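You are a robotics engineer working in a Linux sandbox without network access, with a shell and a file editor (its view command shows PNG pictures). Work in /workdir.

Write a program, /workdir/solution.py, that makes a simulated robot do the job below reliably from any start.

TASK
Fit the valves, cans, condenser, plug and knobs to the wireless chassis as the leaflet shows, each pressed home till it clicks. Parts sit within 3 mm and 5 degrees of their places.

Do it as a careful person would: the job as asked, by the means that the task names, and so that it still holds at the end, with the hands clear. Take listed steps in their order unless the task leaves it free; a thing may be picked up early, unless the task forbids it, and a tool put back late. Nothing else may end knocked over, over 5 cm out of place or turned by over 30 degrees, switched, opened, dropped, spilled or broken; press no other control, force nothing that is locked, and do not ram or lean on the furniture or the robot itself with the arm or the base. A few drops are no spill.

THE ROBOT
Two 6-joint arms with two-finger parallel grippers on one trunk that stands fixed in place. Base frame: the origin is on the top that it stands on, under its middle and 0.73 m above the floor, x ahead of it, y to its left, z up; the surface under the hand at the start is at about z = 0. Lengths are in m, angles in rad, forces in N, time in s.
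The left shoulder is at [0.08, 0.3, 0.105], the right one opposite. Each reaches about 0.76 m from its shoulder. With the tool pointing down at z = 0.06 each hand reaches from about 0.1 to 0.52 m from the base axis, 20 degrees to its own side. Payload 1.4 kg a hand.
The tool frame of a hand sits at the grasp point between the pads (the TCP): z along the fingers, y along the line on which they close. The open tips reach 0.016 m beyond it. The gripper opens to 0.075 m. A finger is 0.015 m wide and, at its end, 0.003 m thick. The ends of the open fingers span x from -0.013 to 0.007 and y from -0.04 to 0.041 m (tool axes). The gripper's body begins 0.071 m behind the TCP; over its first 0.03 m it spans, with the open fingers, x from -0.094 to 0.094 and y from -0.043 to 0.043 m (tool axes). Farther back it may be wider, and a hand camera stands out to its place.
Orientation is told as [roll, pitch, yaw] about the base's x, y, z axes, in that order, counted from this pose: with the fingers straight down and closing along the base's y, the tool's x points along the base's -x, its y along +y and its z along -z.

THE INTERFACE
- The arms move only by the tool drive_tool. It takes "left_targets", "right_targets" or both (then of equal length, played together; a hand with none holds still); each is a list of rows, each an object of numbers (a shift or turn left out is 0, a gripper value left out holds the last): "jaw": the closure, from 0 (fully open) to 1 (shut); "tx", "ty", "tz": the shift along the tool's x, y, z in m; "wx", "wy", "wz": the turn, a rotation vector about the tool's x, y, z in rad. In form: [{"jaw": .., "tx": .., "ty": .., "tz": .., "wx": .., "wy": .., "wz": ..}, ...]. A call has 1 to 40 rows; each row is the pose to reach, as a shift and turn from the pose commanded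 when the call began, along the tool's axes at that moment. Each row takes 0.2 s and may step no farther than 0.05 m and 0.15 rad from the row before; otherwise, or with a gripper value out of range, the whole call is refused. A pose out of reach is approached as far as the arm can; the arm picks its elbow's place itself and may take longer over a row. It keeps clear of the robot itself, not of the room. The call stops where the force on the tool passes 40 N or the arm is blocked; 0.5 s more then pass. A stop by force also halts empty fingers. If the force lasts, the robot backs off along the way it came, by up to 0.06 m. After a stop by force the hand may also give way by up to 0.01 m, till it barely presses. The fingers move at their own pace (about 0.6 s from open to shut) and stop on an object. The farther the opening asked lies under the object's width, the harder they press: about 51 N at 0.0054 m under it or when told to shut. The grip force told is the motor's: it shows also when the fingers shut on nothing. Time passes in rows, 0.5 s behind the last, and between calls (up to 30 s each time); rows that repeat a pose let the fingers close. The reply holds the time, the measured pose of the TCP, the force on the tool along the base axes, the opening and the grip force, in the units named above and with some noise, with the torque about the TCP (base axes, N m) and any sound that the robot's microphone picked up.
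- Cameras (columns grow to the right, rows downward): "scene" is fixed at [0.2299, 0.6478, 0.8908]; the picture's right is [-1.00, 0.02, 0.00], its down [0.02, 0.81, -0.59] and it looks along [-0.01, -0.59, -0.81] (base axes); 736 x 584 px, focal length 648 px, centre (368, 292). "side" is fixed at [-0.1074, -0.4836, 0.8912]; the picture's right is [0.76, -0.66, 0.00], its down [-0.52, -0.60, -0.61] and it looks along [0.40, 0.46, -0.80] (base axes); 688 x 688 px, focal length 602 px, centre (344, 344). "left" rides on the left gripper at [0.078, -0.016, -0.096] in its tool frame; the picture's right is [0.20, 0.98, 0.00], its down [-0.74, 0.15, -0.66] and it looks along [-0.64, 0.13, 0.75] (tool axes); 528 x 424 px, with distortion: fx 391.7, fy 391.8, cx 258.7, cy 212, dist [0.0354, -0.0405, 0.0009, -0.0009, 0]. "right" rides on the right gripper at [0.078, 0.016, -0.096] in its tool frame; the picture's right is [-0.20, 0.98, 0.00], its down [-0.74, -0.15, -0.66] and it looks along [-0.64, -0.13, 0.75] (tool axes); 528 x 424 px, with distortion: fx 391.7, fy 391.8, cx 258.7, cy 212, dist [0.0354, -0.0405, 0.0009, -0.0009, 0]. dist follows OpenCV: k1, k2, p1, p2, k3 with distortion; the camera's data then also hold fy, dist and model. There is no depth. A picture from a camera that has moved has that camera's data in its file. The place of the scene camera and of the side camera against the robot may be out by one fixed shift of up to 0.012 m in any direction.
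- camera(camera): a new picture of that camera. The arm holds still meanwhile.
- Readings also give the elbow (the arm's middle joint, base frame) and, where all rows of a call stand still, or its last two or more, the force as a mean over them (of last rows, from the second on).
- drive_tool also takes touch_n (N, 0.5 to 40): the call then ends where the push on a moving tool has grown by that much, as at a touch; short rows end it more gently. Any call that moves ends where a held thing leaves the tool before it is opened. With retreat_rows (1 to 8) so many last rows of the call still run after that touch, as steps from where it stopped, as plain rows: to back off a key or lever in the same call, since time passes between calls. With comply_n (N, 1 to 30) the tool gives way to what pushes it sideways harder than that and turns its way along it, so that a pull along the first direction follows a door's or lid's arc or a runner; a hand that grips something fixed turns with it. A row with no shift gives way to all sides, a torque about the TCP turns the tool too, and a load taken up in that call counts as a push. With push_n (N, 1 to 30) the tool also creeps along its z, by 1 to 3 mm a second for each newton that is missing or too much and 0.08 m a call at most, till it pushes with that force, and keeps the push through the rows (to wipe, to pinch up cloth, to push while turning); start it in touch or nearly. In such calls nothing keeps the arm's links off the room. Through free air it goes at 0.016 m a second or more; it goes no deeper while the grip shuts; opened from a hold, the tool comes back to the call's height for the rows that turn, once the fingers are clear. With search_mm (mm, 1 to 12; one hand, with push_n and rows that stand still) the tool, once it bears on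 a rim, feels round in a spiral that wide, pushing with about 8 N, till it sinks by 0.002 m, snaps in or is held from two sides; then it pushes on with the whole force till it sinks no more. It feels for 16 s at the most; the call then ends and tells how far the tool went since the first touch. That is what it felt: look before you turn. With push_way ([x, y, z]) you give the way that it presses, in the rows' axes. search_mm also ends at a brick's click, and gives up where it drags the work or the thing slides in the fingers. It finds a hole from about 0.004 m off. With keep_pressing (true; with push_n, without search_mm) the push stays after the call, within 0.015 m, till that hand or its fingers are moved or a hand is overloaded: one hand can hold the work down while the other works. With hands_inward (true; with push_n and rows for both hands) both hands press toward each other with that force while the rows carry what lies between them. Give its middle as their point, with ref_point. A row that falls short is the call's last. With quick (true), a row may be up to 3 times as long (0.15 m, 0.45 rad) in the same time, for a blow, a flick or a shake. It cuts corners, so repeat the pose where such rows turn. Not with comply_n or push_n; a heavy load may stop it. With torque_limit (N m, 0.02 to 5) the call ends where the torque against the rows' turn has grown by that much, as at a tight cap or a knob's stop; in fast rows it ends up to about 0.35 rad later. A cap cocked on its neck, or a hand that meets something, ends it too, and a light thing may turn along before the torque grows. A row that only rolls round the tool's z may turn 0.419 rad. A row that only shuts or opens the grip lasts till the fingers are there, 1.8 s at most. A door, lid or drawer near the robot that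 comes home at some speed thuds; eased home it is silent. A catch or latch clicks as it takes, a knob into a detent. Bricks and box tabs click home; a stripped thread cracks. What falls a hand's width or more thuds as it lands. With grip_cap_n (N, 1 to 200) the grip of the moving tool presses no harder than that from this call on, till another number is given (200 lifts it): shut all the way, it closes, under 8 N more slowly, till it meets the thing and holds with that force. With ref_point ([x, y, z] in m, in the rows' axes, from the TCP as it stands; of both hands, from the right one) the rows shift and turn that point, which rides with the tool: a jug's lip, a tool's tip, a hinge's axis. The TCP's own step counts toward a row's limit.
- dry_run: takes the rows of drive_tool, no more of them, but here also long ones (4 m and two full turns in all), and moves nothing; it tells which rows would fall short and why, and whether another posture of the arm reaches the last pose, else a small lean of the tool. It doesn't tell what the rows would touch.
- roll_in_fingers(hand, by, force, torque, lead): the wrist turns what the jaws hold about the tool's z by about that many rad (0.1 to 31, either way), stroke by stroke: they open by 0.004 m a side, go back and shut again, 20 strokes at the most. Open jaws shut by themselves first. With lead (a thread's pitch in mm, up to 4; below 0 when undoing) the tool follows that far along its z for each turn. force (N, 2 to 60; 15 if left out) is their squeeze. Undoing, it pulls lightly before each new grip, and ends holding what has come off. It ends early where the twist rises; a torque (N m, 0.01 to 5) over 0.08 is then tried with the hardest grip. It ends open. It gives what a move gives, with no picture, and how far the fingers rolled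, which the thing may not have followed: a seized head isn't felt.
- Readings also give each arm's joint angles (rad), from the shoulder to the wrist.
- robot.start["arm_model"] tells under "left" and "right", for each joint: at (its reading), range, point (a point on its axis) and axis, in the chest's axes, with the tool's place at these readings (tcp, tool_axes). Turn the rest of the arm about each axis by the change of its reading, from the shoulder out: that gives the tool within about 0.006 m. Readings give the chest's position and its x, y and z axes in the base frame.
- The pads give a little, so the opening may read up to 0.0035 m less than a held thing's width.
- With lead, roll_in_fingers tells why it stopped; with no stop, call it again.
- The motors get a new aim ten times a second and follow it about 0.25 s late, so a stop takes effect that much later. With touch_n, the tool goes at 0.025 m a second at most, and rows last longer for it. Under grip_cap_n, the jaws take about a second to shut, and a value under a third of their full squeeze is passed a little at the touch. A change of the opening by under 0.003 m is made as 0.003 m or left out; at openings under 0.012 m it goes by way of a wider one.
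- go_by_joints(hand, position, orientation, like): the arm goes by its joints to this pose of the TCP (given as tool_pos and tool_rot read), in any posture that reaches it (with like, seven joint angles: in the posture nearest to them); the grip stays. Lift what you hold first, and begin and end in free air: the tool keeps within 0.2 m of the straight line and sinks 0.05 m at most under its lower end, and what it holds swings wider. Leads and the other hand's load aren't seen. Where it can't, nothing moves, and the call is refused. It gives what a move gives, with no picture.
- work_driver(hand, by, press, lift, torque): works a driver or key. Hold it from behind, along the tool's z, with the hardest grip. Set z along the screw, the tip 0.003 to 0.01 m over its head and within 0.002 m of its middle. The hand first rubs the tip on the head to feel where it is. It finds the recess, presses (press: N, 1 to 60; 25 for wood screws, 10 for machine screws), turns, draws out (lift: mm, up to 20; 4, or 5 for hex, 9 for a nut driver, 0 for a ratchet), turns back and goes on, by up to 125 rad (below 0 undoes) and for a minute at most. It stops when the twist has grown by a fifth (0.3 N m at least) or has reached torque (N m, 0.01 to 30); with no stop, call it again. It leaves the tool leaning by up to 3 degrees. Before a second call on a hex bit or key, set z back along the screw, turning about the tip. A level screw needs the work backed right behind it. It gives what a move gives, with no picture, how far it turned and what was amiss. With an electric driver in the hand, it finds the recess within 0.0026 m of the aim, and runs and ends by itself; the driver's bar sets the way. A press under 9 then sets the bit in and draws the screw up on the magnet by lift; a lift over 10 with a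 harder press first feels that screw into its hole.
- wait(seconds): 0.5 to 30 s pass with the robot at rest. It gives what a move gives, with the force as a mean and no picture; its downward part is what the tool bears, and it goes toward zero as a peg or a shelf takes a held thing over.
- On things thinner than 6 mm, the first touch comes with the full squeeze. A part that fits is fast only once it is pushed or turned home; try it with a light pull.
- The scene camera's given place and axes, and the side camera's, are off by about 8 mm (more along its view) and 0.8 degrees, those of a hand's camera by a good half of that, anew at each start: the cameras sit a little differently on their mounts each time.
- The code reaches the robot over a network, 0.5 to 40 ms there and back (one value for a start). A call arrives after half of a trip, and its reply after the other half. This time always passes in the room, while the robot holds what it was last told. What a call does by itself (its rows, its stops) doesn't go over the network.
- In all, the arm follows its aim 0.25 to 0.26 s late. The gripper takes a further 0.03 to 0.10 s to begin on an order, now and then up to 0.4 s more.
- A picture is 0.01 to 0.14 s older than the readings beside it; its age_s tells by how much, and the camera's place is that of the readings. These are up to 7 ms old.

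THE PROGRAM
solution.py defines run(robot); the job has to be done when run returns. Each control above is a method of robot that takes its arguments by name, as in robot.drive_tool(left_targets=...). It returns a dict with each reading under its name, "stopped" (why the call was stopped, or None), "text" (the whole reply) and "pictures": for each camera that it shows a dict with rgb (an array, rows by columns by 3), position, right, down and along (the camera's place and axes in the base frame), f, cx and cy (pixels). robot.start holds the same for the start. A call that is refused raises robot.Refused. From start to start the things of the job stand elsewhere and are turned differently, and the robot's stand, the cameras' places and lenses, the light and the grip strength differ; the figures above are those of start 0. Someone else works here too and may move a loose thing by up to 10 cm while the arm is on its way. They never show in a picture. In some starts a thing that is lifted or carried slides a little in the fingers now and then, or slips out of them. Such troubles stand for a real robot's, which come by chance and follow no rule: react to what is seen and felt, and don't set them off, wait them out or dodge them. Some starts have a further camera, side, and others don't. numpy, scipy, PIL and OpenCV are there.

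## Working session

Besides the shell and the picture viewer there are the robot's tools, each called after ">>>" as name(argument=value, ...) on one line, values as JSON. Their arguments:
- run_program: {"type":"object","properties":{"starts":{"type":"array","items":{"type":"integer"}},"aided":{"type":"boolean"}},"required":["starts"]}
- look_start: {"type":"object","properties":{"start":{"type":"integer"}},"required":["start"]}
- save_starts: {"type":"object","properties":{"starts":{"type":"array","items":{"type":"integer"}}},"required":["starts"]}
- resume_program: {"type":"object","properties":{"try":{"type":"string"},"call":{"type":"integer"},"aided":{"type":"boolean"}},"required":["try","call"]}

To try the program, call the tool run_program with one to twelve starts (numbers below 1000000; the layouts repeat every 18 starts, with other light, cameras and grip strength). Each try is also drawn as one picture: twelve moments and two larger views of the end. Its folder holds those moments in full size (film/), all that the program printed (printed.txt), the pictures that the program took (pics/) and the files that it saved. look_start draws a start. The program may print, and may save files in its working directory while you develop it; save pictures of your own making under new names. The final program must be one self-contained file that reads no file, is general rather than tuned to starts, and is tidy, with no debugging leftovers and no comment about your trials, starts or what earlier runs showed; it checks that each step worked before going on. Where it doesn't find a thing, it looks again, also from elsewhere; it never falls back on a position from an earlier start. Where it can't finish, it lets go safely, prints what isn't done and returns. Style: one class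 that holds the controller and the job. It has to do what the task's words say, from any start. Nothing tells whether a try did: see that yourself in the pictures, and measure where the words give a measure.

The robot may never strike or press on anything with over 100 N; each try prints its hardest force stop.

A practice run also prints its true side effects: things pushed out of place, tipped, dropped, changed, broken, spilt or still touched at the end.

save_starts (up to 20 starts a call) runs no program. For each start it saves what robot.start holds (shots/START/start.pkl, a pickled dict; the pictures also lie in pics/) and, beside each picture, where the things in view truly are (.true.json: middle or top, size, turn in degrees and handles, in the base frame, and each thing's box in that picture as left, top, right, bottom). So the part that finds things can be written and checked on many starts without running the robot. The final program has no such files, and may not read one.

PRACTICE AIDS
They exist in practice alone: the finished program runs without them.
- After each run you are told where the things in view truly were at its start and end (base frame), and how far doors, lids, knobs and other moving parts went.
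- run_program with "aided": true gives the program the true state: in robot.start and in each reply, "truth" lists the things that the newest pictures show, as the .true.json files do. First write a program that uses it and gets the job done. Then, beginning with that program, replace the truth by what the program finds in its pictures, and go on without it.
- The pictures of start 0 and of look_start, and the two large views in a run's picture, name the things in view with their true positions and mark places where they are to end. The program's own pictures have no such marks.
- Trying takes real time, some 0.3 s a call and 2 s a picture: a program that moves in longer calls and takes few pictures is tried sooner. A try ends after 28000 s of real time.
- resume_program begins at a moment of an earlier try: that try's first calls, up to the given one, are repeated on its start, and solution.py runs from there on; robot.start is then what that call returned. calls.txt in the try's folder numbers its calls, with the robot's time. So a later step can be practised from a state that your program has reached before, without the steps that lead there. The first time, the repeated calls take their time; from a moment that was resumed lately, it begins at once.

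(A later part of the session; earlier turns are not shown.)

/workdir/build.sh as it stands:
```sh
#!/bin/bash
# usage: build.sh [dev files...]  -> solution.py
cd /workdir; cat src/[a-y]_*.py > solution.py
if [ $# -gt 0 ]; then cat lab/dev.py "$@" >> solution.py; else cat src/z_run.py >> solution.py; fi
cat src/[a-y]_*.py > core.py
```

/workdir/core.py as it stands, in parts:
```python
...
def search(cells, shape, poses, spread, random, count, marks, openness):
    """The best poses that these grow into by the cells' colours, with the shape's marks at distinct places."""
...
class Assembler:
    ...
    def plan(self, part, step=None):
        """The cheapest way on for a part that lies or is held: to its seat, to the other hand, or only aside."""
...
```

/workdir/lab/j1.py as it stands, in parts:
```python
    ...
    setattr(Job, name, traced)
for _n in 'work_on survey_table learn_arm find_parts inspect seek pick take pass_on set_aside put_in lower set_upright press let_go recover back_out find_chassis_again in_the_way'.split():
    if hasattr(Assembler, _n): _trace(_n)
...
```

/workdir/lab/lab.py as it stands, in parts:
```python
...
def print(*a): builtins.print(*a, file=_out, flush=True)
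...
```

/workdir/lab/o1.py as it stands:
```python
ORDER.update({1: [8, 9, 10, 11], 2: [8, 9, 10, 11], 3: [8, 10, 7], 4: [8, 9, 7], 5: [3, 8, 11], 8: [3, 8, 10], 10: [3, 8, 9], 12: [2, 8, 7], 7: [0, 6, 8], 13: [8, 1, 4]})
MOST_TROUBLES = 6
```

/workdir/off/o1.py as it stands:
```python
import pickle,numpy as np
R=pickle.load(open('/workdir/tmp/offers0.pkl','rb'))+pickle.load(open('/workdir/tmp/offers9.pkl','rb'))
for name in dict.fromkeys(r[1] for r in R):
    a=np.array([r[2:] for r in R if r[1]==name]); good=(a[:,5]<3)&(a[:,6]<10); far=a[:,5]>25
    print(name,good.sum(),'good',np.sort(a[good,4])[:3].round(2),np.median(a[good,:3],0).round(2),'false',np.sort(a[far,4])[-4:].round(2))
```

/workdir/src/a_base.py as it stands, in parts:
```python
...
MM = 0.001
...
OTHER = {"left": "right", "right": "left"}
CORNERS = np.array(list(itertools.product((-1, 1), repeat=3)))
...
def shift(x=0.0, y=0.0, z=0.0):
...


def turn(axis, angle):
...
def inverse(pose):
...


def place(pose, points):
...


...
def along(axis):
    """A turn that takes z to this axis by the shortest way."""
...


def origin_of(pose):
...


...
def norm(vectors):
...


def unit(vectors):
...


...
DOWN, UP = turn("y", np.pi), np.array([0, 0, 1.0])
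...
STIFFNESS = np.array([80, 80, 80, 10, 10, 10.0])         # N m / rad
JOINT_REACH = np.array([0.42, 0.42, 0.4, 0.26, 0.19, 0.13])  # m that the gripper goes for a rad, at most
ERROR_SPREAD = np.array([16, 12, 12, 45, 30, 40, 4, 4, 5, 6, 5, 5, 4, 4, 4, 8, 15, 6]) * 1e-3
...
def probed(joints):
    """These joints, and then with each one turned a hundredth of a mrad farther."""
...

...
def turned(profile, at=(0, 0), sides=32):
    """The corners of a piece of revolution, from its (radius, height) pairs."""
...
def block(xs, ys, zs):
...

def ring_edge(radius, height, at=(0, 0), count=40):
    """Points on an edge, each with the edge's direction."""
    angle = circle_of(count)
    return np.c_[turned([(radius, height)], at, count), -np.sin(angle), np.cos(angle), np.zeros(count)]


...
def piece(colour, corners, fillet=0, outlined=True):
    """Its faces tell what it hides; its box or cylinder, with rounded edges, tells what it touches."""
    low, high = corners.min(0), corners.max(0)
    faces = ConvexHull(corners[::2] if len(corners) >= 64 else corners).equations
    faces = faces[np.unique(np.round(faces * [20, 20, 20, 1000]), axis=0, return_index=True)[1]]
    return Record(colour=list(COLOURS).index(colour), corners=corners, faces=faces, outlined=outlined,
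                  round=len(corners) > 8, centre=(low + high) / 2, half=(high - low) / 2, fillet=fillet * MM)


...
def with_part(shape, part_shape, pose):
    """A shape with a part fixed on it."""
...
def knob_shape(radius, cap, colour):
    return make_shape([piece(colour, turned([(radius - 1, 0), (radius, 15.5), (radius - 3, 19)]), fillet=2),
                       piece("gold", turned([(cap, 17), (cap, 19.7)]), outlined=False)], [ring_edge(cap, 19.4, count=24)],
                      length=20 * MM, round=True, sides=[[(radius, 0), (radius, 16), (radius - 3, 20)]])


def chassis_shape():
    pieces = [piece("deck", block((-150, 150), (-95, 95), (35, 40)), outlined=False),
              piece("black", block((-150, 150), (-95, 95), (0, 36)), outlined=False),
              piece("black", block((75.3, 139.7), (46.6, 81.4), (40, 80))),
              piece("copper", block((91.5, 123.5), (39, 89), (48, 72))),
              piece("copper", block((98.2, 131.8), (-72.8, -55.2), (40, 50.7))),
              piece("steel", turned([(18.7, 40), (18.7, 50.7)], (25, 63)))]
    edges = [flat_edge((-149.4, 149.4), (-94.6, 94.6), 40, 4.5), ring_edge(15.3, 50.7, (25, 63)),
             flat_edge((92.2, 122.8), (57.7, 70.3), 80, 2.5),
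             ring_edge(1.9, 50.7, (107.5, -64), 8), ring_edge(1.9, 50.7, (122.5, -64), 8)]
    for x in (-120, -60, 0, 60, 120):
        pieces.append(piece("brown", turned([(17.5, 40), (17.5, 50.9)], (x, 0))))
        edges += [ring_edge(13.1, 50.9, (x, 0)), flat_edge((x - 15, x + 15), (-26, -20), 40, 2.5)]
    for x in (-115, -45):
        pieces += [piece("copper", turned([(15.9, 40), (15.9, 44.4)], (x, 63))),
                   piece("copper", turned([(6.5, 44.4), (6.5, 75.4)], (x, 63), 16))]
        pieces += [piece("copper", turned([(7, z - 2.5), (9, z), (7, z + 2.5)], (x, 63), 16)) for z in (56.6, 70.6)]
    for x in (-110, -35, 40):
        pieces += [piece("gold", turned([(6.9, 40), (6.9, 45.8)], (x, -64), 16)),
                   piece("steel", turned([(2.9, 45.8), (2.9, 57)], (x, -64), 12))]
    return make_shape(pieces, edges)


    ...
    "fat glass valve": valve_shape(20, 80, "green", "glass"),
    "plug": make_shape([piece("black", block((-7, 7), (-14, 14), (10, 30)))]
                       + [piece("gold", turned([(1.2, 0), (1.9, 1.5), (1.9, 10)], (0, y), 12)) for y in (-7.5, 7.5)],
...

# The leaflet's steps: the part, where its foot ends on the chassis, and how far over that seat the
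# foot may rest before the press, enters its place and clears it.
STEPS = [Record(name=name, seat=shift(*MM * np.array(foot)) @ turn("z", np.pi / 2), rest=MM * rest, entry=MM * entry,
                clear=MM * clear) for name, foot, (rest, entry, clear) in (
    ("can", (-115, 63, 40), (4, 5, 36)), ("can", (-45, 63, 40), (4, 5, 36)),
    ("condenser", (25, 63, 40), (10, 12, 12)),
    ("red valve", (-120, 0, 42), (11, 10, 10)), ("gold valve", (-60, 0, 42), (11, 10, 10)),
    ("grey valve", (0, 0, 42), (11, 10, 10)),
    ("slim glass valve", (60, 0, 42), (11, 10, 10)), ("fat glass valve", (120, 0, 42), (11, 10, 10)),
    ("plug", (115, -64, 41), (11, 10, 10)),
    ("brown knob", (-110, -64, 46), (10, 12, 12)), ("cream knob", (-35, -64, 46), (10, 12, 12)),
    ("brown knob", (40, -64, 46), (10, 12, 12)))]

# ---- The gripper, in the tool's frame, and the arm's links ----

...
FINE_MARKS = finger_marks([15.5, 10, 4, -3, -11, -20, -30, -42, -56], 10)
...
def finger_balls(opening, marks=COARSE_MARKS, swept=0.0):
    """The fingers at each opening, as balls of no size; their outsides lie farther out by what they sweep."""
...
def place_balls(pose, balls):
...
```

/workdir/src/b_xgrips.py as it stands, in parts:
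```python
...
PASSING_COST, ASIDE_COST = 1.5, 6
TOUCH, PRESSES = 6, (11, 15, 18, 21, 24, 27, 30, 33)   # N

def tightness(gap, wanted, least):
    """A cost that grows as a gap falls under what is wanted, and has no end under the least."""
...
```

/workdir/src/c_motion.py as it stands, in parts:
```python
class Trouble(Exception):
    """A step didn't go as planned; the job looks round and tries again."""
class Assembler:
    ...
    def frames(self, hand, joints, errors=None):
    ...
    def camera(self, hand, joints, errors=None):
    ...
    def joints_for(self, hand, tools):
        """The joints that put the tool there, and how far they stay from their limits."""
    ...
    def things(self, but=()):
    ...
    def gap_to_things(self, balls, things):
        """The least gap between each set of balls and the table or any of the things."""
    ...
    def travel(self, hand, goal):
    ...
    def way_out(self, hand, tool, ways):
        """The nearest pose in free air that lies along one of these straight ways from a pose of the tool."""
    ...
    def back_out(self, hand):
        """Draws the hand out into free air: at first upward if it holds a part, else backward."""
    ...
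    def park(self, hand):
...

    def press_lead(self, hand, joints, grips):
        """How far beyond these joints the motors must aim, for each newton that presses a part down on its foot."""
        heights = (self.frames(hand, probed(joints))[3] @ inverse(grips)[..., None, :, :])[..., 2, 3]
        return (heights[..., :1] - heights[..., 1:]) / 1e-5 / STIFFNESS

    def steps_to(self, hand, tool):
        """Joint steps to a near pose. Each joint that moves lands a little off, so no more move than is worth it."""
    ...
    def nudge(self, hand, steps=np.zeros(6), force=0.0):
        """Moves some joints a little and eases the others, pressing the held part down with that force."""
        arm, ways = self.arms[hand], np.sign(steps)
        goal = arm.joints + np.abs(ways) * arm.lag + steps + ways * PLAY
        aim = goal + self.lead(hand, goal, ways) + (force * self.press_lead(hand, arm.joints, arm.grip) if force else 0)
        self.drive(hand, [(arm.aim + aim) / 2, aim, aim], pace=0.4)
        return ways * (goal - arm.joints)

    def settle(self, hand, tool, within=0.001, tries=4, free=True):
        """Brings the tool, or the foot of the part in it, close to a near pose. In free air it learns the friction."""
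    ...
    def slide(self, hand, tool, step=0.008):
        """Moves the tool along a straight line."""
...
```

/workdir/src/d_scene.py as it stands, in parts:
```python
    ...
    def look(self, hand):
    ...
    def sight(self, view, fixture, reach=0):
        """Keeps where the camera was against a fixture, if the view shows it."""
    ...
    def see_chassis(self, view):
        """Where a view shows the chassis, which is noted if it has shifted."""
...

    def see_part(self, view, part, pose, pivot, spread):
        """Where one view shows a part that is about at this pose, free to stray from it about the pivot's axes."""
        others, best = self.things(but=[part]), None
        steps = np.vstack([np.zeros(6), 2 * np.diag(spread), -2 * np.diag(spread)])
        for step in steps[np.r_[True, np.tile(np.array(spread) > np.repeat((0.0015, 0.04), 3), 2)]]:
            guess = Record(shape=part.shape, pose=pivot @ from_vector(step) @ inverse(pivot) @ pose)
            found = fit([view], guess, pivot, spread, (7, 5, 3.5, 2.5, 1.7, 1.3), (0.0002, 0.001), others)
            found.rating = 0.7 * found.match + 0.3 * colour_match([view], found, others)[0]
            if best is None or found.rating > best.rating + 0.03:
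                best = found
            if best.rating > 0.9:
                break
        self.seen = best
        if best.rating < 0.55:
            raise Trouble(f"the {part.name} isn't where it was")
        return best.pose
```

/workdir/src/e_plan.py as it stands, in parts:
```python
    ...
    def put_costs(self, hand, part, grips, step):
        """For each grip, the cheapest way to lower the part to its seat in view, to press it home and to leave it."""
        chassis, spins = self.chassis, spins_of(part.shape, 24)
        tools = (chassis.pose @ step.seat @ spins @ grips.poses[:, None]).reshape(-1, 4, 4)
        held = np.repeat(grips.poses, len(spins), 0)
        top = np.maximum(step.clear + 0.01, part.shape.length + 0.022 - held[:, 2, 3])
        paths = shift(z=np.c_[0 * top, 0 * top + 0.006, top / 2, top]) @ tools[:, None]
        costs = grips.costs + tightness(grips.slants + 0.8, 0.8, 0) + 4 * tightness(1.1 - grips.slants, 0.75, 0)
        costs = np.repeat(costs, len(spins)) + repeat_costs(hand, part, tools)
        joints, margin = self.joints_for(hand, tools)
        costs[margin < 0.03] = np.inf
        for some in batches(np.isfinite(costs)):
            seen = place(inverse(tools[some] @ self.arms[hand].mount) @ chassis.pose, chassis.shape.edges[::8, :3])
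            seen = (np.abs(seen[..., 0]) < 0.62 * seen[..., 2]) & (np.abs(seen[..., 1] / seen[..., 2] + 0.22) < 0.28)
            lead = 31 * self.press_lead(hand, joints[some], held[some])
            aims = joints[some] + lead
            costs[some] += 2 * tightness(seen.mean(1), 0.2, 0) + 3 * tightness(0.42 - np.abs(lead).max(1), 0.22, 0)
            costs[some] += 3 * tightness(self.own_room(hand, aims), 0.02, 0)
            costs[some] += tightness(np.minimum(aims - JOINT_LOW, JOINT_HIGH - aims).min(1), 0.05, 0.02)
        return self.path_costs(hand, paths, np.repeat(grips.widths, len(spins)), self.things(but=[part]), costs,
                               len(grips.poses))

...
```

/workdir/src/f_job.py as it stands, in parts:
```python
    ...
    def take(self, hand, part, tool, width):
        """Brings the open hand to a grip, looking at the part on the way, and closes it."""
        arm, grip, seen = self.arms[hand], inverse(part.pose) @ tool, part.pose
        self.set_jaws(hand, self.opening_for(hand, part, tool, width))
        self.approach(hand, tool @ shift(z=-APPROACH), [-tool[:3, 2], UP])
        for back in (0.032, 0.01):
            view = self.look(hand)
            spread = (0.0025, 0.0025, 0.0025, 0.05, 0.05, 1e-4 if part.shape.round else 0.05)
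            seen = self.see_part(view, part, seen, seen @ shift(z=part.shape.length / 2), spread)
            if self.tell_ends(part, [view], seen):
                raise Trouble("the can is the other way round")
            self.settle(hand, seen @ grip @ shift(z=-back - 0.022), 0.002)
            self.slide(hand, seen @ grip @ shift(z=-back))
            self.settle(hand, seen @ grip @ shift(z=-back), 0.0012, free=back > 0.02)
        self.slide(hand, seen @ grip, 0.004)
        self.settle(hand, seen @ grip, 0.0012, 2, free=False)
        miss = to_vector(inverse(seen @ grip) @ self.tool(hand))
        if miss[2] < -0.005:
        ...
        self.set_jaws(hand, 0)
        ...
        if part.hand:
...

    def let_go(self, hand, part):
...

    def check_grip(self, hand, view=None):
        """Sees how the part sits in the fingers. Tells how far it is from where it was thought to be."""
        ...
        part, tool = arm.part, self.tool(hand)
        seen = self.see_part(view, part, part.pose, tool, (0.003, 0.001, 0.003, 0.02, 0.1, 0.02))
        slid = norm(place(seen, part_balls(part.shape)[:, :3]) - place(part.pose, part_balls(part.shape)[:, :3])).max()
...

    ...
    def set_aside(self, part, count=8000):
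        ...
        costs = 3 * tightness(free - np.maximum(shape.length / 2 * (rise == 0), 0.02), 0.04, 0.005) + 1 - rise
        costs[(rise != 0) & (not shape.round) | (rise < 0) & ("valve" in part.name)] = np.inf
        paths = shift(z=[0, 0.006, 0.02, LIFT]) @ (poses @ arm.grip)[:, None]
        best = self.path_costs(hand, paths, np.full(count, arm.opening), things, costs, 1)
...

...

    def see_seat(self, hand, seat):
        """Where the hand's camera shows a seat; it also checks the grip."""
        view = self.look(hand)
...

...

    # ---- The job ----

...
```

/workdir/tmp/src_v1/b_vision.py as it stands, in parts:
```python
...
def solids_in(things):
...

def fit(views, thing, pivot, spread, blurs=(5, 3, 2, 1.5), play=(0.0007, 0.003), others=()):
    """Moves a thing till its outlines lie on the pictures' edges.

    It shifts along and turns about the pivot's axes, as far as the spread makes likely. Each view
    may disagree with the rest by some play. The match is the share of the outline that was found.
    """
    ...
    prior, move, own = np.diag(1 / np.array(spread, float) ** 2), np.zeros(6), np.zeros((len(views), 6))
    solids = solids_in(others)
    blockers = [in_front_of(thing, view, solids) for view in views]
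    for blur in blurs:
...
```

```bash
cd /workdir; cp -r src tmp/src_v2; python3 - <<'E'
import re
def sub(path, old, new, count=1):
    s = open(path).read(); assert s.count(old) >= 1, (path, old); open(path, 'w').write(s.replace(old, new) if count == 0 else s.replace(old, new, count))
A='src/a_base.py'
sub(A, '''def ring_edge(''', '''def bevelled(halves, bevel, height):
    """The corners of a block with bevelled edges, its middle at that height."""
    return MM * (np.vstack([CORNERS * (halves - bevel * (1 - axis)) for axis in np.eye(3)]) + height * UP)


def ring_edge(''')
sub(A, '''round=len(corners) > 8, centre''', '''round=len(corners) > 8 and np.ptp((high - low)[:2]) < MM,
                  centre''')
sub(A, '''[piece(colour, turned([(radius - 1, 0), (radius, 15.5), (radius - 3, 19)]), fillet=2),
                       piece("gold", turned([(cap, 17), (cap, 19.7)]), outlined=False)], [ring_edge(cap, 19.4, count=24)],''',
 '''[piece(colour, turned([(radius, 0), (radius, 16), (radius - 3, 20)]), fillet=2),
                       piece("gold", turned([(cap, 17), (cap, 20.5)]), outlined=False)], [ring_edge(cap, 20.2, count=24)],''')
sub(A, '''block((-7, 7), (-14, 14), (10, 30)))]''', '''bevelled((6.7, 13.8, 9.8), 1, 20))]''')
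sub(A, '''(2.9, 57)''', '''(2.9, 58.5)''')
s=open(A).read(); i=s.index("# The leaflet's steps"); j=s.index("# ---- The gripper")
s=s[:i]+'''# The leaflet's steps: the part, where its foot ends on the chassis, and how far over that seat the
# foot rests at most once it has entered, rests on the rim if it misses, and clears all of its place.
STEPS = [Record(name=name, seat=shift(*MM * np.array(foot)) @ turn("z", np.pi / 2), rest=MM * rest, rim=MM * rim,
                clear=MM * clear) for name, foot, (rest, rim, clear) in (
    ("can", (-115, 63, 40), (3.3, 4.8, 36)), ("can", (-45, 63, 40), (3.3, 4.8, 36)),
    ("condenser", (25, 63, 40), (8, 11.2, 12)),
    ("red valve", (-120, 0, 42), (9.3, 10, 10)), ("gold valve", (-60, 0, 42), (9.3, 10, 10)),
    ("grey valve", (0, 0, 42), (9.3, 10, 10)),
    ("slim glass valve", (60, 0, 42), (9.3, 10, 10)), ("fat glass valve", (120, 0, 42), (9.3, 10, 10)),
    ("plug", (115, -64, 41), (9.3, 10.1, 10)),
    ("brown knob", (-110, -64, 46), (9, 12.8, 13)), ("cream knob", (-35, -64, 46), (9, 12.8, 13)),
    ("brown knob", (40, -64, 46), (9, 12.8, 13)))]

'''+s[j:]; open(A,'w').write(s)
sub(A, '''JOINT_REACH =''', '''LEAD_LIMITS = np.array([0.165] * 3 + [0.195] * 3)        # rad by which an aim may lead before the arm counts as blocked
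JOINT_REACH =''')

V='src/b_vision.py'
sub(V, '''play=(0.0007, 0.003), others=()):''', '''play=(0.0007, 0.003), others=(), firm=np.zeros(3)):''')
sub(V, '''    It shifts along and turns about the pivot's axes, as far as the spread makes likely. Each view
    may disagree with the rest by some play. The match is the share of the outline that was found.''',
'''    It shifts along and turns about the pivot's axes, as far as the spread makes likely, and less along
    firm (a way divided by its spread). Each view may disagree with the rest by some play. The match
    is the share of the outline that was found.''')
sub(V, '''    solids = solids_in(others)
    blockers''', '''    prior[:3, :3] += np.outer(firm @ pivot[:3, :3], firm @ pivot[:3, :3])
    solids = solids_in(others)
    blockers''')

D='src/d_scene.py'
sub(D, '''    def see_part(self, view, part, pose, pivot, spread):
        """Where one view shows a part that is about at this pose, free to stray from it about the pivot's axes."""
        others, best = self.things(but=[part]), None
        steps = np.vstack([np.zeros(6), 2 * np.diag(spread), -2 * np.diag(spread)])
''', '''    def see_part(self, view, part, pose, pivot, spread, depth):
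        """Where one view shows a part that is about at this pose.

        It may stray from there about the pivot's axes by the spread, but only by depth along the line of sight.
        """
        others, best, ray = self.things(but=[part]), None, unit(pivot[:3, 3] - view.camera[:3, 3])
        steps = np.vstack([np.zeros(6), 2 * np.diag(spread), -2 * np.diag(spread)])
        steps[:, :3] -= np.outer(steps[:, :3] @ (ray @ pivot[:3, :3]), ray @ pivot[:3, :3])
''')
sub(D, '''(0.0002, 0.001), others)''', '''(0.0002, 0.001), others, ray / depth)''')

G='src/b_xgrips.py'
sub(G, '''TOUCH, PRESSES''', '''GUESSED, SEEN, FELT = 0.003, 0.001, 0.0001             # how well a part's distance from the camera is known
TOUCH, PRESSES''')

C='src/c_motion.py'
sub(C, '''    def press_lead(self, hand, joints, grips):
        """How far beyond these joints the motors must aim, for each newton that presses a part down on its foot."""
        heights = (self.frames(hand, probed(joints))[3] @ inverse(grips)[..., None, :, :])[..., 2, 3]
        return (heights[..., :1] - heights[..., 1:]) / 1e-5 / STIFFNESS
''', '''    def force_leads(self, hand, joints, grips):
        """How far beyond these joints the motors must aim, for each newton along x, y and z at a held part's foot."""
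        feet = (self.frames(hand, probed(joints))[3] @ inverse(grips)[..., None, :, :])[..., :3, 3]
        return (feet[..., 1:, :] - feet[..., :1, :]) / 1e-5 / STIFFNESS[:, None]

    def press_lead(self, hand, force):
        """The lead that presses the held part down, and as little aside as the wrist's strength allows."""
        leads = self.force_leads(hand, self.arms[hand].joints, self.arms[hand].grip)
        excess = (-force * leads[:, 2] - np.clip(-force * leads[:, 2], -LEAD_LIMITS, LEAD_LIMITS))[3:5]
        return leads @ np.r_[np.clip(np.linalg.pinv(leads[3:5, :2]) @ -excess, -5, 5), -force]
''')
sub(C, '''(force * self.press_lead(hand, arm.joints, arm.grip) if force else 0)''', '''(self.press_lead(hand, force) if force else 0)''')

P='src/e_plan.py'
sub(P, '''            lead = 31 * self.press_lead(hand, joints[some], held[some])
            aims = joints[some] + lead
            costs[some] += 2 * tightness(seen.mean(1), 0.2, 0) + 3 * tightness(0.42 - np.abs(lead).max(1), 0.22, 0)
''', '''            leads = -self.force_leads(hand, joints[some], held[some])[..., 2]
            aims = joints[some] + np.clip(31 * leads, -LEAD_LIMITS, LEAD_LIMITS)
            costs[some] += 2 * tightness(seen.mean(1), 0.2, 0) + 6 * tightness(1 / np.abs(leads / LEAD_LIMITS).max(1) - 12, 20, 0)
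''')

J='src/f_job.py'
sub(J, '''seen @ shift(z=part.shape.length / 2), spread)''', '''seen @ shift(z=part.shape.length / 2), spread, SEEN)''')
sub(J, '''    def check_grip(self, hand, view=None):''', '''    def check_grip(self, hand, view=None, depth=SEEN):''')
sub(J, '''(0.003, 0.001, 0.003, 0.02, 0.1, 0.02))''', '''(0.003, 0.001, 0.003, 0.02, 0.1, 0.02), depth)''')
sub(J, '''        costs[(rise != 0) & (not shape.round) | (rise < 0) & ("valve" in part.name)] = np.inf
''', '''        costs += 6 * ((rise != 0) & (not shape.round) | (rise < 0) & ("valve" in part.name))
''')
s=open(J).read(); i=s.index("    def see_seat("); j=s.index("    # ---- The job")
s=s[:i]+'''    def see_seat(self, hand, seat, depth):
        """Where the hand's camera shows a seat; it also checks the grip."""
        view = self.look(hand)
        self.check_grip(hand, view, depth)
        return self.see_chassis(view) @ seat, view

    def lower(self, hand, goal, start, end):
        """Lowers the held part over a pose in short steps between two heights, till it rests on something."""
        arm = self.arms[hand]
        self.settle(hand, shift(z=start) @ goal @ arm.grip, 0.0006, 5)
        for height in np.arange(start - 0.003, end, -0.003):
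            self.nudge(hand, self.steps_to(hand, shift(z=height) @ goal @ arm.grip))
            if (inverse(goal) @ arm.part.pose)[2, 3] > height + 0.004:
                break

    def feel_rim(self, hand, seat, step):
        """Rests the held part on the rim of its place. The rim's height then tells how far it is from the camera."""
        arm, part = self.arms[hand], self.arms[hand].part
        goal, view = self.see_seat(hand, seat, SEEN)
        spots = shift(*np.outer(unit(np.cross(UP, goal[:3, 3] - view.camera[:3, 3])), (0.005, -0.005))) @ goal
        fingers = place_balls(shift(z=step.rim) @ spots @ arm.grip, finger_balls(arm.opening, FINE_MARKS))
        spot = spots[self.gap_to_things(fingers, self.things()).argmax()]
        self.lower(hand, spot, step.rim + 0.005, step.rim - 0.008)
        self.nudge(hand, force=TOUCH)
        goal, view = self.see_seat(hand, seat, SEEN)
        ray = unit(part.pose[:3, 3] - view.camera[:3, 3])
        for _ in range(2):
            farther = (step.rim - (inverse(goal) @ part.pose)[2, 3]) / (ray @ goal[:3, 2])
            part.pose = shift(*np.clip(farther, -0.007, 0.007) * ray) @ part.pose
            self.check_grip(hand, view, FELT)
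        self.nudge(hand)
        self.slide(hand, shift(z=step.rim + 0.006) @ goal @ arm.grip, 0.004)

    def see_seated(self, view, part, goal, height):
        """How a part stands against its seat, given that its foot is over that seat's middle at about this height."""
        guess = goal @ shift(z=height) @ along((inverse(goal) @ part.pose)[:3, 2])
        spread = (0.0004, 0.0004, 0.0015, 0.04, 0.04, 1e-4 if part.shape.round else 0.04)
        return inverse(goal) @ self.see_part(view, part, guess, guess, spread, GUESSED)

    def set_upright(self, hand, seat, step):
        """Sets the held part upright about its foot. Tells whether that foot seems to be in its place."""
        for last in (False, False, False, True):
            goal, view = self.see_seat(hand, seat, FELT)
            part = self.arms[hand].part
            miss = (inverse(goal) @ part.pose)[:3, 3]
            if miss[2] > step.rest or norm(miss[:2]) > 0.004:
                return False
            stance = self.see_seated(view, part, goal, miss[2])
            if last or norm(stance[:2, 2]) < 0.025:
                return True
            foot = goal @ origin_of(stance)
            tool = foot @ inverse(along(stance[:3, 2])) @ inverse(foot) @ self.tool(hand)
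            for _ in range(2):
                self.nudge(hand, self.steps_to(hand, tool), TOUCH)

    def press(self, hand, clicks):
        """Presses the held part down harder and harder, till it clicks. The drop at the click may stop the arm."""
        try:
            for force in PRESSES:
                if self.clicks == clicks:
                    self.nudge(hand, force=force)
            self.nudge(hand)
        except Trouble:
            if self.clicks == clicks:
                raise

    def put_in(self, part, step, tool):
        """Lines the held part up with its seat, lowers it in and presses it home."""
        hand, arm, clicks = part.hand, self.arms[part.hand], self.clicks
        seat = inverse(self.chassis.pose) @ tool @ inverse(arm.grip)
        part.tried.append((hand, tool))
        self.park(OTHER[hand])
        self.travel(hand, self.joints_for(hand, self.way_out(hand, shift(z=step.clear + 0.015) @ tool, [UP]))[0])
        for height in sorted({step.clear + 0.008, step.rim + 0.008}, reverse=True)[:2 if step.clear > 0.02 else 1]:
            goal, _ = self.see_seat(hand, seat, SEEN)
            above = max((inverse(goal) @ part.pose)[2, 3], height)
            self.settle(hand, shift(z=above) @ goal @ arm.grip, 0.0015, 3)
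            self.slide(hand, shift(z=height) @ goal @ arm.grip)
            self.settle(hand, shift(z=height) @ goal @ arm.grip, 0.001, 3)
        self.feel_rim(hand, seat, step)
        for offset in (0, 0, 0.0017, -0.0017):
            goal, view = self.see_seat(hand, seat, FELT)
            away = unit((goal[:3, 3] - view.camera[:3, 3]) * (1, 1, 0))
            self.lower(hand, shift(*offset * away) @ goal, step.rim + 0.003, -0.002)
            self.nudge(hand, force=TOUCH)
            if self.set_upright(hand, seat, step):
                self.press(hand, clicks)
                break
            self.nudge(hand)
            self.slide(hand, shift(z=step.rim + 0.006) @ goal @ arm.grip, 0.004)
        if self.clicks == clicks:
            raise Trouble(f"the {part.name} didn't click")
        self.let_go(hand, part)
        view = self.look(hand)
        stance = self.see_seated(view, part, self.see_chassis(view) @ seat, 0)
        self.chassis.shape = with_part(self.chassis.shape, part.shape, step.seat)
        self.parts = [other for other in self.parts if other is not part]
        self.undone = [other for other in self.undone if other is not step]
        self.back_out(hand)

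'''+s[j:]; open(J,'w').write(s)
L='lab/j1.py'
sub(L,'''    def see_part(self, view, part, pose, pivot, spread):
        try: seen = super().see_part(view, part, pose, pivot, spread)''','''    def see_part(self, view, part, pose, pivot, spread, depth):
        try: seen = super().see_part(view, part, pose, pivot, spread, depth)''')
sub(L,'''    def see_seat(self, hand, seat):
        goal, view = super().see_seat(hand, seat);''','''    def see_seat(self, hand, seat, depth):
        goal, view = super().see_seat(hand, seat, depth);''')
sub(L,"put_in lower","put_in feel_rim lower")
E
grep -n "entry" src/*.py; cat lab/mock.py | head -40
```

```text
"""kinematic mock: checks row limits only"""
import sys, os, pickle, runpy, json, numpy as np
from scipy.spatial.transform import Rotation as Rot
R0 = np.diag([-1., 1, -1])
class Mock:
    class Refused(Exception): pass
    def __init__(s, n=0):
        s.start = pickle.load(open(f'/workdir/shots/{n}/start.pkl', 'rb')); s.start['truth'] = json.load(open(f'/workdir/shots/{n}/pics/000_scene.true.json'))['things']
        s.p = {h: np.array(s.start[h + '_tool_pos']) for h in ('left', 'right')}
        s.R = {h: Rot.from_euler('xyz', s.start[h + '_tool_rot']).as_matrix() @ R0 for h in s.p}; s.n = 0
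    def reply(s):
        s.n += 1; r = dict(s.start); r['text'] = ''
        for h in s.p: r[h + '_tool_pos'] = s.p[h].tolist(); r[h + '_tool_rot'] = Rot.from_matrix(s.R[h] @ R0).as_euler('xyz').tolist()
        return r
    def go_by_joints(s, hand, position, orientation, like=None):
        s.p[hand] = np.array(position); s.R[hand] = Rot.from_euler('xyz', orientation).as_matrix() @ R0; return s.reply()
    def drive_tool(s, **kw):
        for h in s.p:
            rows = kw.get(h + '_targets')
            if not rows: continue
            assert len(rows) <= 40
            V = np.array([[0] * 6] + [[r.get(k, 0) for k in ('tx', 'ty', 'tz', 'wx', 'wy', 'wz')] for r in rows], float)
            assert np.linalg.norm(np.diff(V[:, :3], axis=0), axis=1).max() <= 0.05
            assert (Rot.from_rotvec(V[:-1, 3:]).inv() * Rot.from_rotvec(V[1:, 3:])).magnitude().max() <= 0.15
            s.p[h] = s.p[h] + s.R[h] @ V[-1, :3]; s.R[h] = s.R[h] @ Rot.from_rotvec(V[-1, 3:]).as_matrix()
        return s.reply()
    def camera(s, camera):
        r = s.reply(); p = dict(s.start['pictures'][camera]); R1 = Rot.from_euler('xyz', s.start[camera + '_tool_rot']).as_matrix() @ R0; D = s.R[camera] @ R1.T
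        p['position'] = s.p[camera] + D @ (p['position'] - s.start[camera + '_tool_pos'])
        for k in ('right', 'down', 'along'): p[k] = D @ p[k]
        r['pictures'] = {camera: p}; return r
    def wait(s, seconds): return s.reply()
    def dry_run(s, **kw): return s.reply()
os.makedirs('/tmp/mock', exist_ok=True); os.chdir('/tmp/mock')
m = Mock(); runpy.run_path('/workdir/solution.py')['run'](m); print('ok', m.n, 'calls')
```

```bash
cd /workdir; cat > lab/ed.py <<'E'
def sub(path, old, new, count=1):
    path = path if '/' in path else [f for f in __import__('glob').glob('/workdir/src/*.py') if f.split('/')[-1].startswith(path)][0]
    s = open(path).read(); assert s.count(old) >= 1, (path, old); assert count == 0 or s.count(old) == 1, ('many', path, old); open(path, 'w').write(s.replace(old, new))
def between(path, a, b, new):
    path = path if '/' in path else [f for f in __import__('glob').glob('/workdir/src/*.py') if f.split('/')[-1].startswith(path)][0]
    s = open(path).read(); i = s.index(a); j = s.index(b, i) if b else len(s); open(path, 'w').write(s[:i] + new + s[j:])
E
python3 - <<'E'
import sys; sys.path.insert(0,'/workdir/lab')
from ed import *
between('a_', "# The leaflet's steps", "# ---- The gripper", '''# How far over its seat a part's foot rests at most once it has entered, rests on the rim if it misses,
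# and clears all of its place.
COIL, RING, SOCKET, SPINDLE = (3.3, 4.8, 36), (8, 11.2, 11.2), (9.3, 10, 10), (9, 12.8, 12.8)

# The leaflet's steps: the part, where its foot ends on the chassis, and what takes it.
STEPS = [Record(name=name, seat=shift(*MM * np.array(foot)) @ turn("z", np.pi / 2), rest=MM * rest, rim=MM * rim,
                clear=MM * clear) for name, foot, (rest, rim, clear) in (
    ("can", (-115, 63, 40), COIL), ("can", (-45, 63, 40), COIL),
    ("condenser", (25, 63, 40), RING),
    ("red valve", (-120, 0, 42), SOCKET), ("gold valve", (-60, 0, 42), SOCKET), ("grey valve", (0, 0, 42), SOCKET),
    ("slim glass valve", (60, 0, 42), SOCKET), ("fat glass valve", (120, 0, 42), SOCKET),
    ("plug", (115, -64, 41), SOCKET),
    ("brown knob", (-110, -64, 46), SPINDLE), ("cream knob", (-35, -64, 46), SPINDLE),
    ("brown knob", (40, -64, 46), SPINDLE))]

''')
sub('f_', "[:2 if step.clear > 0.02 else 1]", "")
E
echo "ORDER = {1:[8,9,10],12:[8,10,0],7:[8,11,2],10:[8,3]}" > lab/o1.py; ./build.sh lab/j1.py lab/o1.py; cd off; OMP_NUM_THREADS=1 timeout 300 python3 p1.py 10 2>&1 | tail -15 | cut -c1-170
```

```text
start 10
  can               [ 0.35 -0.08  0.03] 90 r pass cost 2.0 minpick 0.0 (-70, 15) (30, 47) 11.7 
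  can               [ 0.44 -0.2   0.03] 90 r pass cost 1.6 minpick 0.0 (100, 6) (10, 47) 9.8 
  condenser         [ 0.39 -0.27  0.03] 92 r pass cost 1.7 minpick 0.0 (-90, 12) (10, 52) 11.0 
  red valve         [0.25 0.28 0.02] 90 l ASIDE cost 21.6 minpick 15.6 (90, 7) None 5.6 <<<<
  gold valve        [0.32 0.43 0.03] 100 l pass cost 4.0 minpick 0.0 (100, 6) (30, 62) 8.6 
  grey valve        [0.43 0.41 0.01] 0 l put cost 0.0 minpick 0.0 (10, 32) None 6.4 
  slim glass valve  [0.27 0.39 0.03] 107 l pass cost 1.5 minpick 0.0 (-110, 14) (20, 57) 14.3 
  fat glass valve   [0.41 0.35 0.03] 91 l pass cost 1.6 minpick 0.0 (-90, 12) (10, 57) 10.7 
  plug              [ 0.31 -0.25  0.02] 93 r pass cost 4.9 minpick 0.8 (-110, 25) (20, 34) 3.9 
  brown knob        [ 0.25 -0.09  0.01] 2 l put cost 0.7 minpick 0.3 (10, 20) None 19.4 
  cream knob        [ 0.4  -0.11  0.01] 2 r put cost 1.0 minpick 0.3 (20, 19) None 15.3 
  brown knob        [ 0.29 -0.22  0.01] 4 r put cost 0.6 minpick 0.3 (0, 19) None 14.9 
```

>>> run_program(starts=[1,12,7,10], aided=true)

```text
start 1: the program ran to its end; ended at 563 s after 323 calls; force stops 0; side effects: none; picture: runs/023_start1/film.png
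truly, at the start (base frame, m): wireless chassis middle [0.26, 0.02, 0.04], turned -91.0 degrees; red valve middle [0.362, 0.31, 0.025], turned 89.0 degrees; gold valve middle [0.415, 0.228, 0.053], turned -90.0 degrees; grey valve middle [0.415, 0.312, 0.044], turned -90.0 degrees; slim glass valve middle [0.265, 0.228, 0.054], turned -90.0 degrees; fat glass valve middle [0.315, 0.375, 0.02], turned 91.0 degrees; screening can middle [0.415, -0.213, 0.036], turned -90.0 degrees; screening can middle [0.493, -0.335, 0.019], turned -67.0 degrees; blue condenser middle [0.39, -0.342, 0.025], turned 31.0 degrees; brown knob middle [0.263, -0.351, 0.02], turned 10.0 degrees; cream knob middle [0.332, -0.171, 0.017], turned 128.0 degrees; brown knob middle [0.337, -0.278, 0.02], turned -117.0 degrees; black voltage plug middle [0.458, -0.367, 0.014], turned 139.0 degrees; valve board middle [0.34, 0.27, 0.01], turned -90.0 degrees; knob board middle [0.34, -0.275, 0.011], turned -90.0 degrees; checked cloth middle [0.329, 0.478, 0.022], its own corners [[0.297, 0.389, 0.001], [0.413, 0.452, 0.001], [0.427, 0.479, 0.001], [0.192, 0.529, 0.001]], 28% lying open
truly, at the end (base frame, m): wireless chassis middle [0.26, 0.02, 0.04], turned -91.0 degrees; red valve middle [0.362, 0.31, 0.025], turned 89.0 degrees; gold valve middle [0.415, 0.228, 0.053], turned -90.0 degrees; grey valve middle [0.415, 0.312, 0.044], turned -90.0 degrees; slim glass valve middle [0.265, 0.228, 0.054], turned -90.0 degrees; fat glass valve middle [0.315, 0.375, 0.02], turned 91.0 degrees; screening can middle [0.415, -0.213, 0.036], turned -90.0 degrees; screening can middle [0.49, -0.329, 0.019], turned -66.0 degrees; blue condenser middle [0.39, -0.342, 0.025], turned 31.0 degrees; brown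 knob middle [0.263, -0.351, 0.02], turned 10.0 degrees; cream knob middle [0.196, 0.056, 0.056], turned 161.0 degrees; brown knob middle [0.197, 0.131, 0.056], turned -102.0 degrees; black voltage plug middle [0.195, -0.094, 0.056], turned 89.0 degrees; checked cloth middle [0.329, 0.478, 0.022], its own corners [[0.297, 0.389, 0.001], [0.413, 0.452, 0.001], [0.427, 0.479, 0.001], [0.192, 0.529, 0.001]], 28% lying open; yellow shirt middle [0.317, -0.479, 0.024], its own corners (two of the hem, then the upper outer ends) [[0.221, -0.466, 0.005], [0.403, -0.391, 0.003], [0.36, -0.454, 0.008], [0.323, -0.534, 0.003]], the middle of its top edge [0.293, -0.413, 0.001], 20% lying open; valve board middle [0.34, 0.27, 0.01], turned -90.0 degrees
All parts are fitted.

start 12: the program ran to its end; ended at 612 s after 365 calls; force stops 0; side effects: none; picture: runs/023_start12/film.png
truly, at the start (base frame, m): wireless chassis middle [0.271, -0.046, 0.04], turned -158.0 degrees; red valve middle [0.457, 0.343, 0.016], turned 48.0 degrees; gold valve middle [0.415, 0.178, 0.053], turned -90.0 degrees; grey valve middle [0.176, 0.148, 0.015], turned 16.0 degrees; slim glass valve middle [0.338, 0.306, 0.023], turned 45.0 degrees; fat glass valve middle [0.355, 0.157, 0.03], turned -34.0 degrees; screening can middle [0.415, -0.263, 0.036], turned -90.0 degrees; screening can middle [0.415, -0.325, 0.036], turned -90.0 degrees; blue condenser middle [0.512, -0.239, 0.015], turned -115.0 degrees; brown knob middle [0.237, -0.388, 0.02], turned 88.0 degrees; cream knob middle [0.34, -0.305, 0.02], turned -90.0 degrees; brown knob middle [0.288, -0.328, 0.02], turned 118.0 degrees; black voltage plug middle [0.364, -0.22, 0.013], turned -89.0 degrees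; knob board middle [0.34, -0.325, 0.011], turned -90.0 degrees; valve board middle [0.34, 0.22, 0.01], turned -90.0 degrees; checked cloth middle [0.329, 0.427, 0.022], its own corners [[0.297, 0.338, 0.001], [0.413, 0.402, 0.001], [0.427, 0.43, 0.001], [0.192, 0.479, 0.001]], 28% lying open
truly, at the end (base frame, m): wireless chassis middle [0.271, -0.046, 0.04], turned -158.0 degrees; red valve middle [0.457, 0.343, 0.016], turned 48.0 degrees; gold valve middle [0.415, 0.178, 0.053], turned -90.0 degrees; grey valve middle [0.176, 0.148, 0.015], turned 16.0 degrees; slim glass valve middle [0.338, 0.306, 0.023], turned 45.0 degrees; fat glass valve middle [0.355, 0.157, 0.03], turned -34.0 degrees; screening can middle [0.401, -0.061, 0.066], turned -95.0 degrees; screening can middle [0.415, -0.325, 0.036], turned -90.0 degrees; blue condenser middle [0.512, -0.239, 0.015], turned -115.0 degrees; brown knob middle [0.237, -0.388, 0.02], turned 88.0 degrees; cream knob middle [0.279, 0.026, 0.056], turned 37.0 degrees; brown knob middle [0.288, -0.328, 0.02], turned 118.0 degrees; black voltage plug middle [0.141, -0.03, 0.056], turned 22.0 degrees; checked cloth middle [0.329, 0.427, 0.022], its own corners [[0.297, 0.338, 0.001], [0.413, 0.402, 0.001], [0.427, 0.43, 0.001], [0.192, 0.479, 0.001]], 28% lying open; yellow shirt middle [0.317, -0.529, 0.024], its own corners (two of the hem, then the upper outer ends) [[0.221, -0.516, 0.005], [0.403, -0.441, 0.003], [0.36, -0.504, 0.008], [0.323, -0.584, 0.003]], the middle of its top edge [0.293, -0.463, 0.001], 20% lying open; knob board middle [0.34, -0.325, 0.011], turned -90.0 degrees
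Trouble: the can didn't click.
All parts are fitted.

start 7: the program ran to its end; ended at 630 s after 370 calls; force stops 0; side effects: none; picture: runs/023_start7/film.png
truly, at the start (base frame, m): wireless chassis middle [0.308, -0.009, 0.04], turned -165.0 degrees; red valve middle [0.352, 0.317, 0.025], turned -99.0 degrees; gold valve middle [0.41, 0.236, 0.053], turned -90.0 degrees; grey valve middle [0.41, 0.32, 0.044], turned -90.0 degrees; slim glass valve middle [0.303, 0.217, 0.024], turned -3.0 degrees; fat glass valve middle [0.229, 0.252, 0.03], turned -26.0 degrees; screening can middle [0.419, -0.182, 0.028], turned 135.0 degrees; screening can middle [0.418, -0.329, 0.029], turned 179.0 degrees; blue condenser middle [0.477, -0.34, 0.02], turned -49.0 degrees; brown knob middle [0.219, -0.261, 0.015], turned 85.0 degrees; cream knob middle [0.303, -0.19, 0.02], turned 159.0 degrees; brown knob middle [0.265, -0.305, 0.02], turned -90.0 degrees; black voltage plug middle [0.374, -0.337, 0.017], turned -172.0 degrees; valve board middle [0.335, 0.278, 0.01], turned -90.0 degrees; knob board middle [0.34, -0.275, 0.011], turned -90.0 degrees; checked cloth middle [0.329, 0.477, 0.022], its own corners [[0.297, 0.388, 0.001], [0.413, 0.452, 0.001], [0.427, 0.48, 0.001], [0.192, 0.529, 0.001]], 28% lying open
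truly, at the end (base frame, m): wireless chassis middle [0.308, -0.009, 0.04], turned -165.0 degrees; red valve middle [0.352, 0.317, 0.025], turned -99.0 degrees; gold valve middle [0.41, 0.236, 0.053], turned -90.0 degrees; grey valve middle [0.41, 0.32, 0.044], turned -90.0 degrees; slim glass valve middle [0.303, 0.217, 0.024], turned -3.0 degrees; fat glass valve middle [0.229, 0.252, 0.03], turned -26.0 degrees; screening can middle [0.419, -0.182, 0.028], turned 135.0 degrees; screening can middle [0.417, -0.269, 0.029], turned 180.0 degrees; blue condenser middle [0.3, -0.076, 0.07], turned -96.0 degrees; brown knob middle [0.253, 0.042, 0.056], turned 129.0 degrees; cream knob middle [0.303, -0.19, 0.02], turned 160.0 degrees; brown knob middle [0.265, -0.305, 0.02], turned -90.0 degrees; black voltage plug middle [0.18, 0.023, 0.056], turned 15.0 degrees; yellow shirt middle [0.317, -0.479, 0.024], its own corners (two of the hem, then the upper outer ends) [[0.221, -0.466, 0.005], [0.403, -0.391, 0.003], [0.36, -0.454, 0.008], [0.323, -0.534, 0.003]], the middle of its top edge [0.293, -0.413, 0.001], 20% lying open; checked cloth middle [0.329, 0.477, 0.022], its own corners [[0.297, 0.388, 0.001], [0.413, 0.452, 0.001], [0.427, 0.48, 0.001], [0.192, 0.529, 0.001]], 28% lying open; knob board middle [0.34, -0.275, 0.011], turned -90.0 degrees
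Trouble: the condenser didn't click.
All parts are fitted.

start 10: the program ran to its end; ended at 555 s after 299 calls; force stops 0; side effects: none; picture: runs/023_start10/film.png
truly, at the start (base frame, m): wireless chassis middle [0.274, 0.106, 0.04], turned -93.0 degrees; red valve middle [0.273, 0.275, 0.016], turned -90.0 degrees; gold valve middle [0.32, 0.468, 0.021], turned 69.0 degrees; grey valve middle [0.415, 0.412, 0.044], turned -90.0 degrees; slim glass valve middle [0.218, 0.385, 0.021], turned 98.0 degrees; fat glass valve middle [0.357, 0.339, 0.03], turned 103.0 degrees; screening can middle [0.321, -0.098, 0.029], turned 126.0 degrees; screening can middle [0.444, -0.181, 0.029], turned 141.0 degrees; blue condenser middle [0.378, -0.236, 0.025], turned 174.0 degrees; brown knob middle [0.24, -0.093, 0.02], turned 162.0 degrees; cream knob middle [0.391, -0.106, 0.02], turned 139.0 degrees; brown knob middle [0.285, -0.222, 0.02], turned 139.0 degrees; black voltage plug middle [0.297, -0.265, 0.017], turned -5.0 degrees; valve board middle [0.34, 0.37, 0.01], turned -90.0 degrees; yellow shirt middle [0.317, -0.379, 0.024], its own corners (two of the hem, then the upper outer ends) [[0.221, -0.366, 0.005], [0.403, -0.291, 0.003], [0.36, -0.354, 0.008], [0.323, -0.434, 0.003]], the middle of its top edge [0.293, -0.313, 0.001], 20% lying open; knob board middle [0.34, -0.175, 0.011], turned -90.0 degrees
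truly, at the end (base frame, m): wireless chassis middle [0.274, 0.106, 0.04], turned -94.0 degrees; red valve middle [0.281, 0.226, 0.081], turned -93.0 degrees; gold valve middle [0.32, 0.468, 0.021], turned 60.0 degrees; grey valve middle [0.415, 0.412, 0.044], turned -90.0 degrees; slim glass valve middle [0.218, 0.385, 0.021], turned 98.0 degrees; fat glass valve middle [0.358, 0.339, 0.03], turned 103.0 degrees; screening can middle [0.319, -0.095, 0.029], turned 128.0 degrees; screening can middle [0.44, -0.178, 0.029], turned 134.0 degrees; blue condenser middle [0.375, -0.236, 0.025], turned 174.0 degrees; brown knob middle [0.24, -0.093, 0.02], turned 162.0 degrees; cream knob middle [0.391, -0.106, 0.02], turned 139.0 degrees; brown knob middle [0.287, -0.222, 0.02], turned 139.0 degrees; black voltage plug middle [0.203, -0.005, 0.056], turned 86.0 degrees; yellow shirt middle [0.317, -0.379, 0.024], its own corners (two of the hem, then the upper outer ends) [[0.221, -0.366, 0.005], [0.403, -0.291, 0.003], [0.36, -0.354, 0.008], [0.323, -0.434, 0.003]], the middle of its top edge [0.293, -0.313, 0.001], 20% lying open; valve board middle [0.34, 0.37, 0.01], turned -90.0 degrees; checked cloth middle [0.33, 0.578, 0.022], its own corners [[0.298, 0.488, 0.001], [0.413, 0.552, 0.001], [0.427, 0.58, 0.001], [0.192, 0.629, 0.001]], 28% lying open
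All parts are fitted.
```

```bash
cd /workdir; cat > off/sum.py <<'E'
import sys, re, glob
def num(s): return [float(x) for x in re.findall(r'-?\d+\.?\d*', s)]
verbose = len(sys.argv) > 2
for d in sorted(glob.glob(f'/workdir/runs/{sys.argv[1]}*'), key=lambda d: int(d.split('start')[-1])):
    L = open(d + '/out.txt').read().split('\n'); out = []; cur = None; tr = []
    for i, l in enumerate(L):
        body = re.sub(r'^ *[\d.]+ +\d+ c\d+ +', '', l); t = l.split()[0] if l.split() else ''
        if body.startswith('plan'): plan = body
        if body.startswith('PUT_IN'):
            w = body.split()[1:]; cur = dict(name=' '.join(w[:len(w) // 2]).replace(' valve', '').replace(' glass', ''), low=-1, F='-', rest=[], t=t, sl=re.search(r'cost (\S+) \((-?\d+)', plan).groups(), h=plan.split(' put')[0].split()[-1][0], fin='FAIL'); out.append(cur)
        if body.startswith('TROUBLE'): tr.append(t + ' ' + re.sub(r'Trouble|\(left hand\)|\(right hand\)|the commanded pose.*one', '', body[8:])[:150]); cur = None
        if body.startswith(('LOSE', 'SET_ASIDE', 'SEEK', 'IN_THE', 'FIND_CH')): tr.append(t + ' ' + body[:40])
        if '!!' in l and 'blocked' not in l or 'heard' in l and 'snap' not in l: tr.append(l[:130])
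        if 'Traceback' in l: tr.append('CRASH')
        if cur is None: continue
        if body.startswith('LOWER'): cur['low'] += 1
        if body.startswith('SET_UPRIGHT'):
            m = [x for x in L[i:i + 6] if 'against seat' in x]
            if m:
                e = num(m[0].split('against seat')[1].split('mm')[0]); tt = re.search(r"TRUE', \[(.*?)\]", m[0]); cur['rest'].append('%.1f' % e[2] + ('/%.0f' % num(tt.group(1))[2] if tt else ''))
        if 'heard' in l and 'snap' in l: cur['F'] = (re.search(r'nudge F (\d+)', L[i + 1]) or re.search('(.)', '?')).group(1)
        if body.startswith('STANCE') and 'free' in body:
            tt = re.search(r"TRUE', \[(.*?)\], (\d+)", body); cur['fin'] = 'tilt ' + re.search(r'tilt (\S+)', body).group(1) + ('/%s off %.1f' % (tt.group(2), sum(x * x for x in num(tt.group(1))) ** .5) if tt else ''); cur = None
    print('==', d.split('/')[-1], [l for l in L if ' END ' in l][0].split('{')[0] if any(' END ' in l for l in L) else 'NO END')
    for c in out:
        m = re.search(r'tilt (\S+?)(/(\d+))?( off (\S+))?$', c['fin']); odd = c['fin'] == 'FAIL' or c['low'] > 2 or float(m.group(1)) > 3 or m.group(3) and (int(m.group(3)) > 2 or float(m.group(5)) > 2.3)
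        if verbose or odd: print('  %s %s %s c%s s%s rest %s F%s %s' % (c['t'], c['name'], c['h'], *c['sl'], ','.join(c['rest']), c['F'], c['fin']))
    for x in tr: print('  *', x)
    print('  F', ' '.join(c['F'] for c in out), '| lowerings', ''.join(str(c['low']) for c in out))
E
python3 off/sum.py 023 v
```

```text
== 023_start1  563.1   701 c248  END [] 
  322.8 plug l c0.5 s19 rest 7.5/8 F21 tilt 0.5/1 off 1.0
  408.8 brown knob r c0.8 s21 rest 13.0/13,1.2/1 F18 tilt 0.8/0 off 0.9
  510.2 cream knob r c1.3 s40 rest 0.8/2 F18 tilt 0.1/0 off 0.6
  F 21 18 18 | lowerings 121
== 023_start7  629.9   712 c287  END [] 
  287.1 plug l c0.6 s11 rest 9.4/9,8.0/8 F24 tilt 1.0/1 off 0.4
  399.2 brown knob r c1.2 s-1 rest 1.1/1 F21 tilt 0.5/0 off 0.5
  530.9 condenser l c0.0 s21 rest 3.2/4 F- FAIL
  579.6 condenser l c0.3 s32 rest 6.1/1 F18 tilt 0.3/0 off 0.4
  * 240.4 LOSE can None
  * 574.7 ("the condenser didn't click") put_in:1859 < work_on:1904
  F 24 21 - 18 | lowerings 2111
== 023_start10  554.7   615 c226  END [] 
  319.6 plug l c0.6 s19 rest 9.4/9,7.1/7 F24 tilt 0.5/0 off 1.1
  504.5 red l c0.0 s18 rest 6.5/6 F21 tilt 0.8/0 off 1.4
  * 383.6 IN_THE_WAY red valve
  * 406.0 SET_ASIDE red valve
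  F 24 21 | lowerings 21
== 023_start12  611.7   697 c278  END [] 
  310.1 plug l c2.0 s30 rest 7.4/7 F24 tilt 0.4/1 off 0.7
  403.7 cream knob r c0.6 s11 rest 1.1/1 F24 tilt 0.3/0 off 0.6
  487.9 can r c0.0 s10 rest 6.0/3,5.5/2,5.4/3,5.0/2 F- FAIL
  557.3 can r c1.3 s5 rest 0.1/2 F24 tilt 0.8/0 off 0.4
  * 255.6 IN_THE_WAY plug
  * 552.4 ("the can didn't click") put_in:1859 < work_on:1904
  F 24 24 - 24 | lowerings 1141
```

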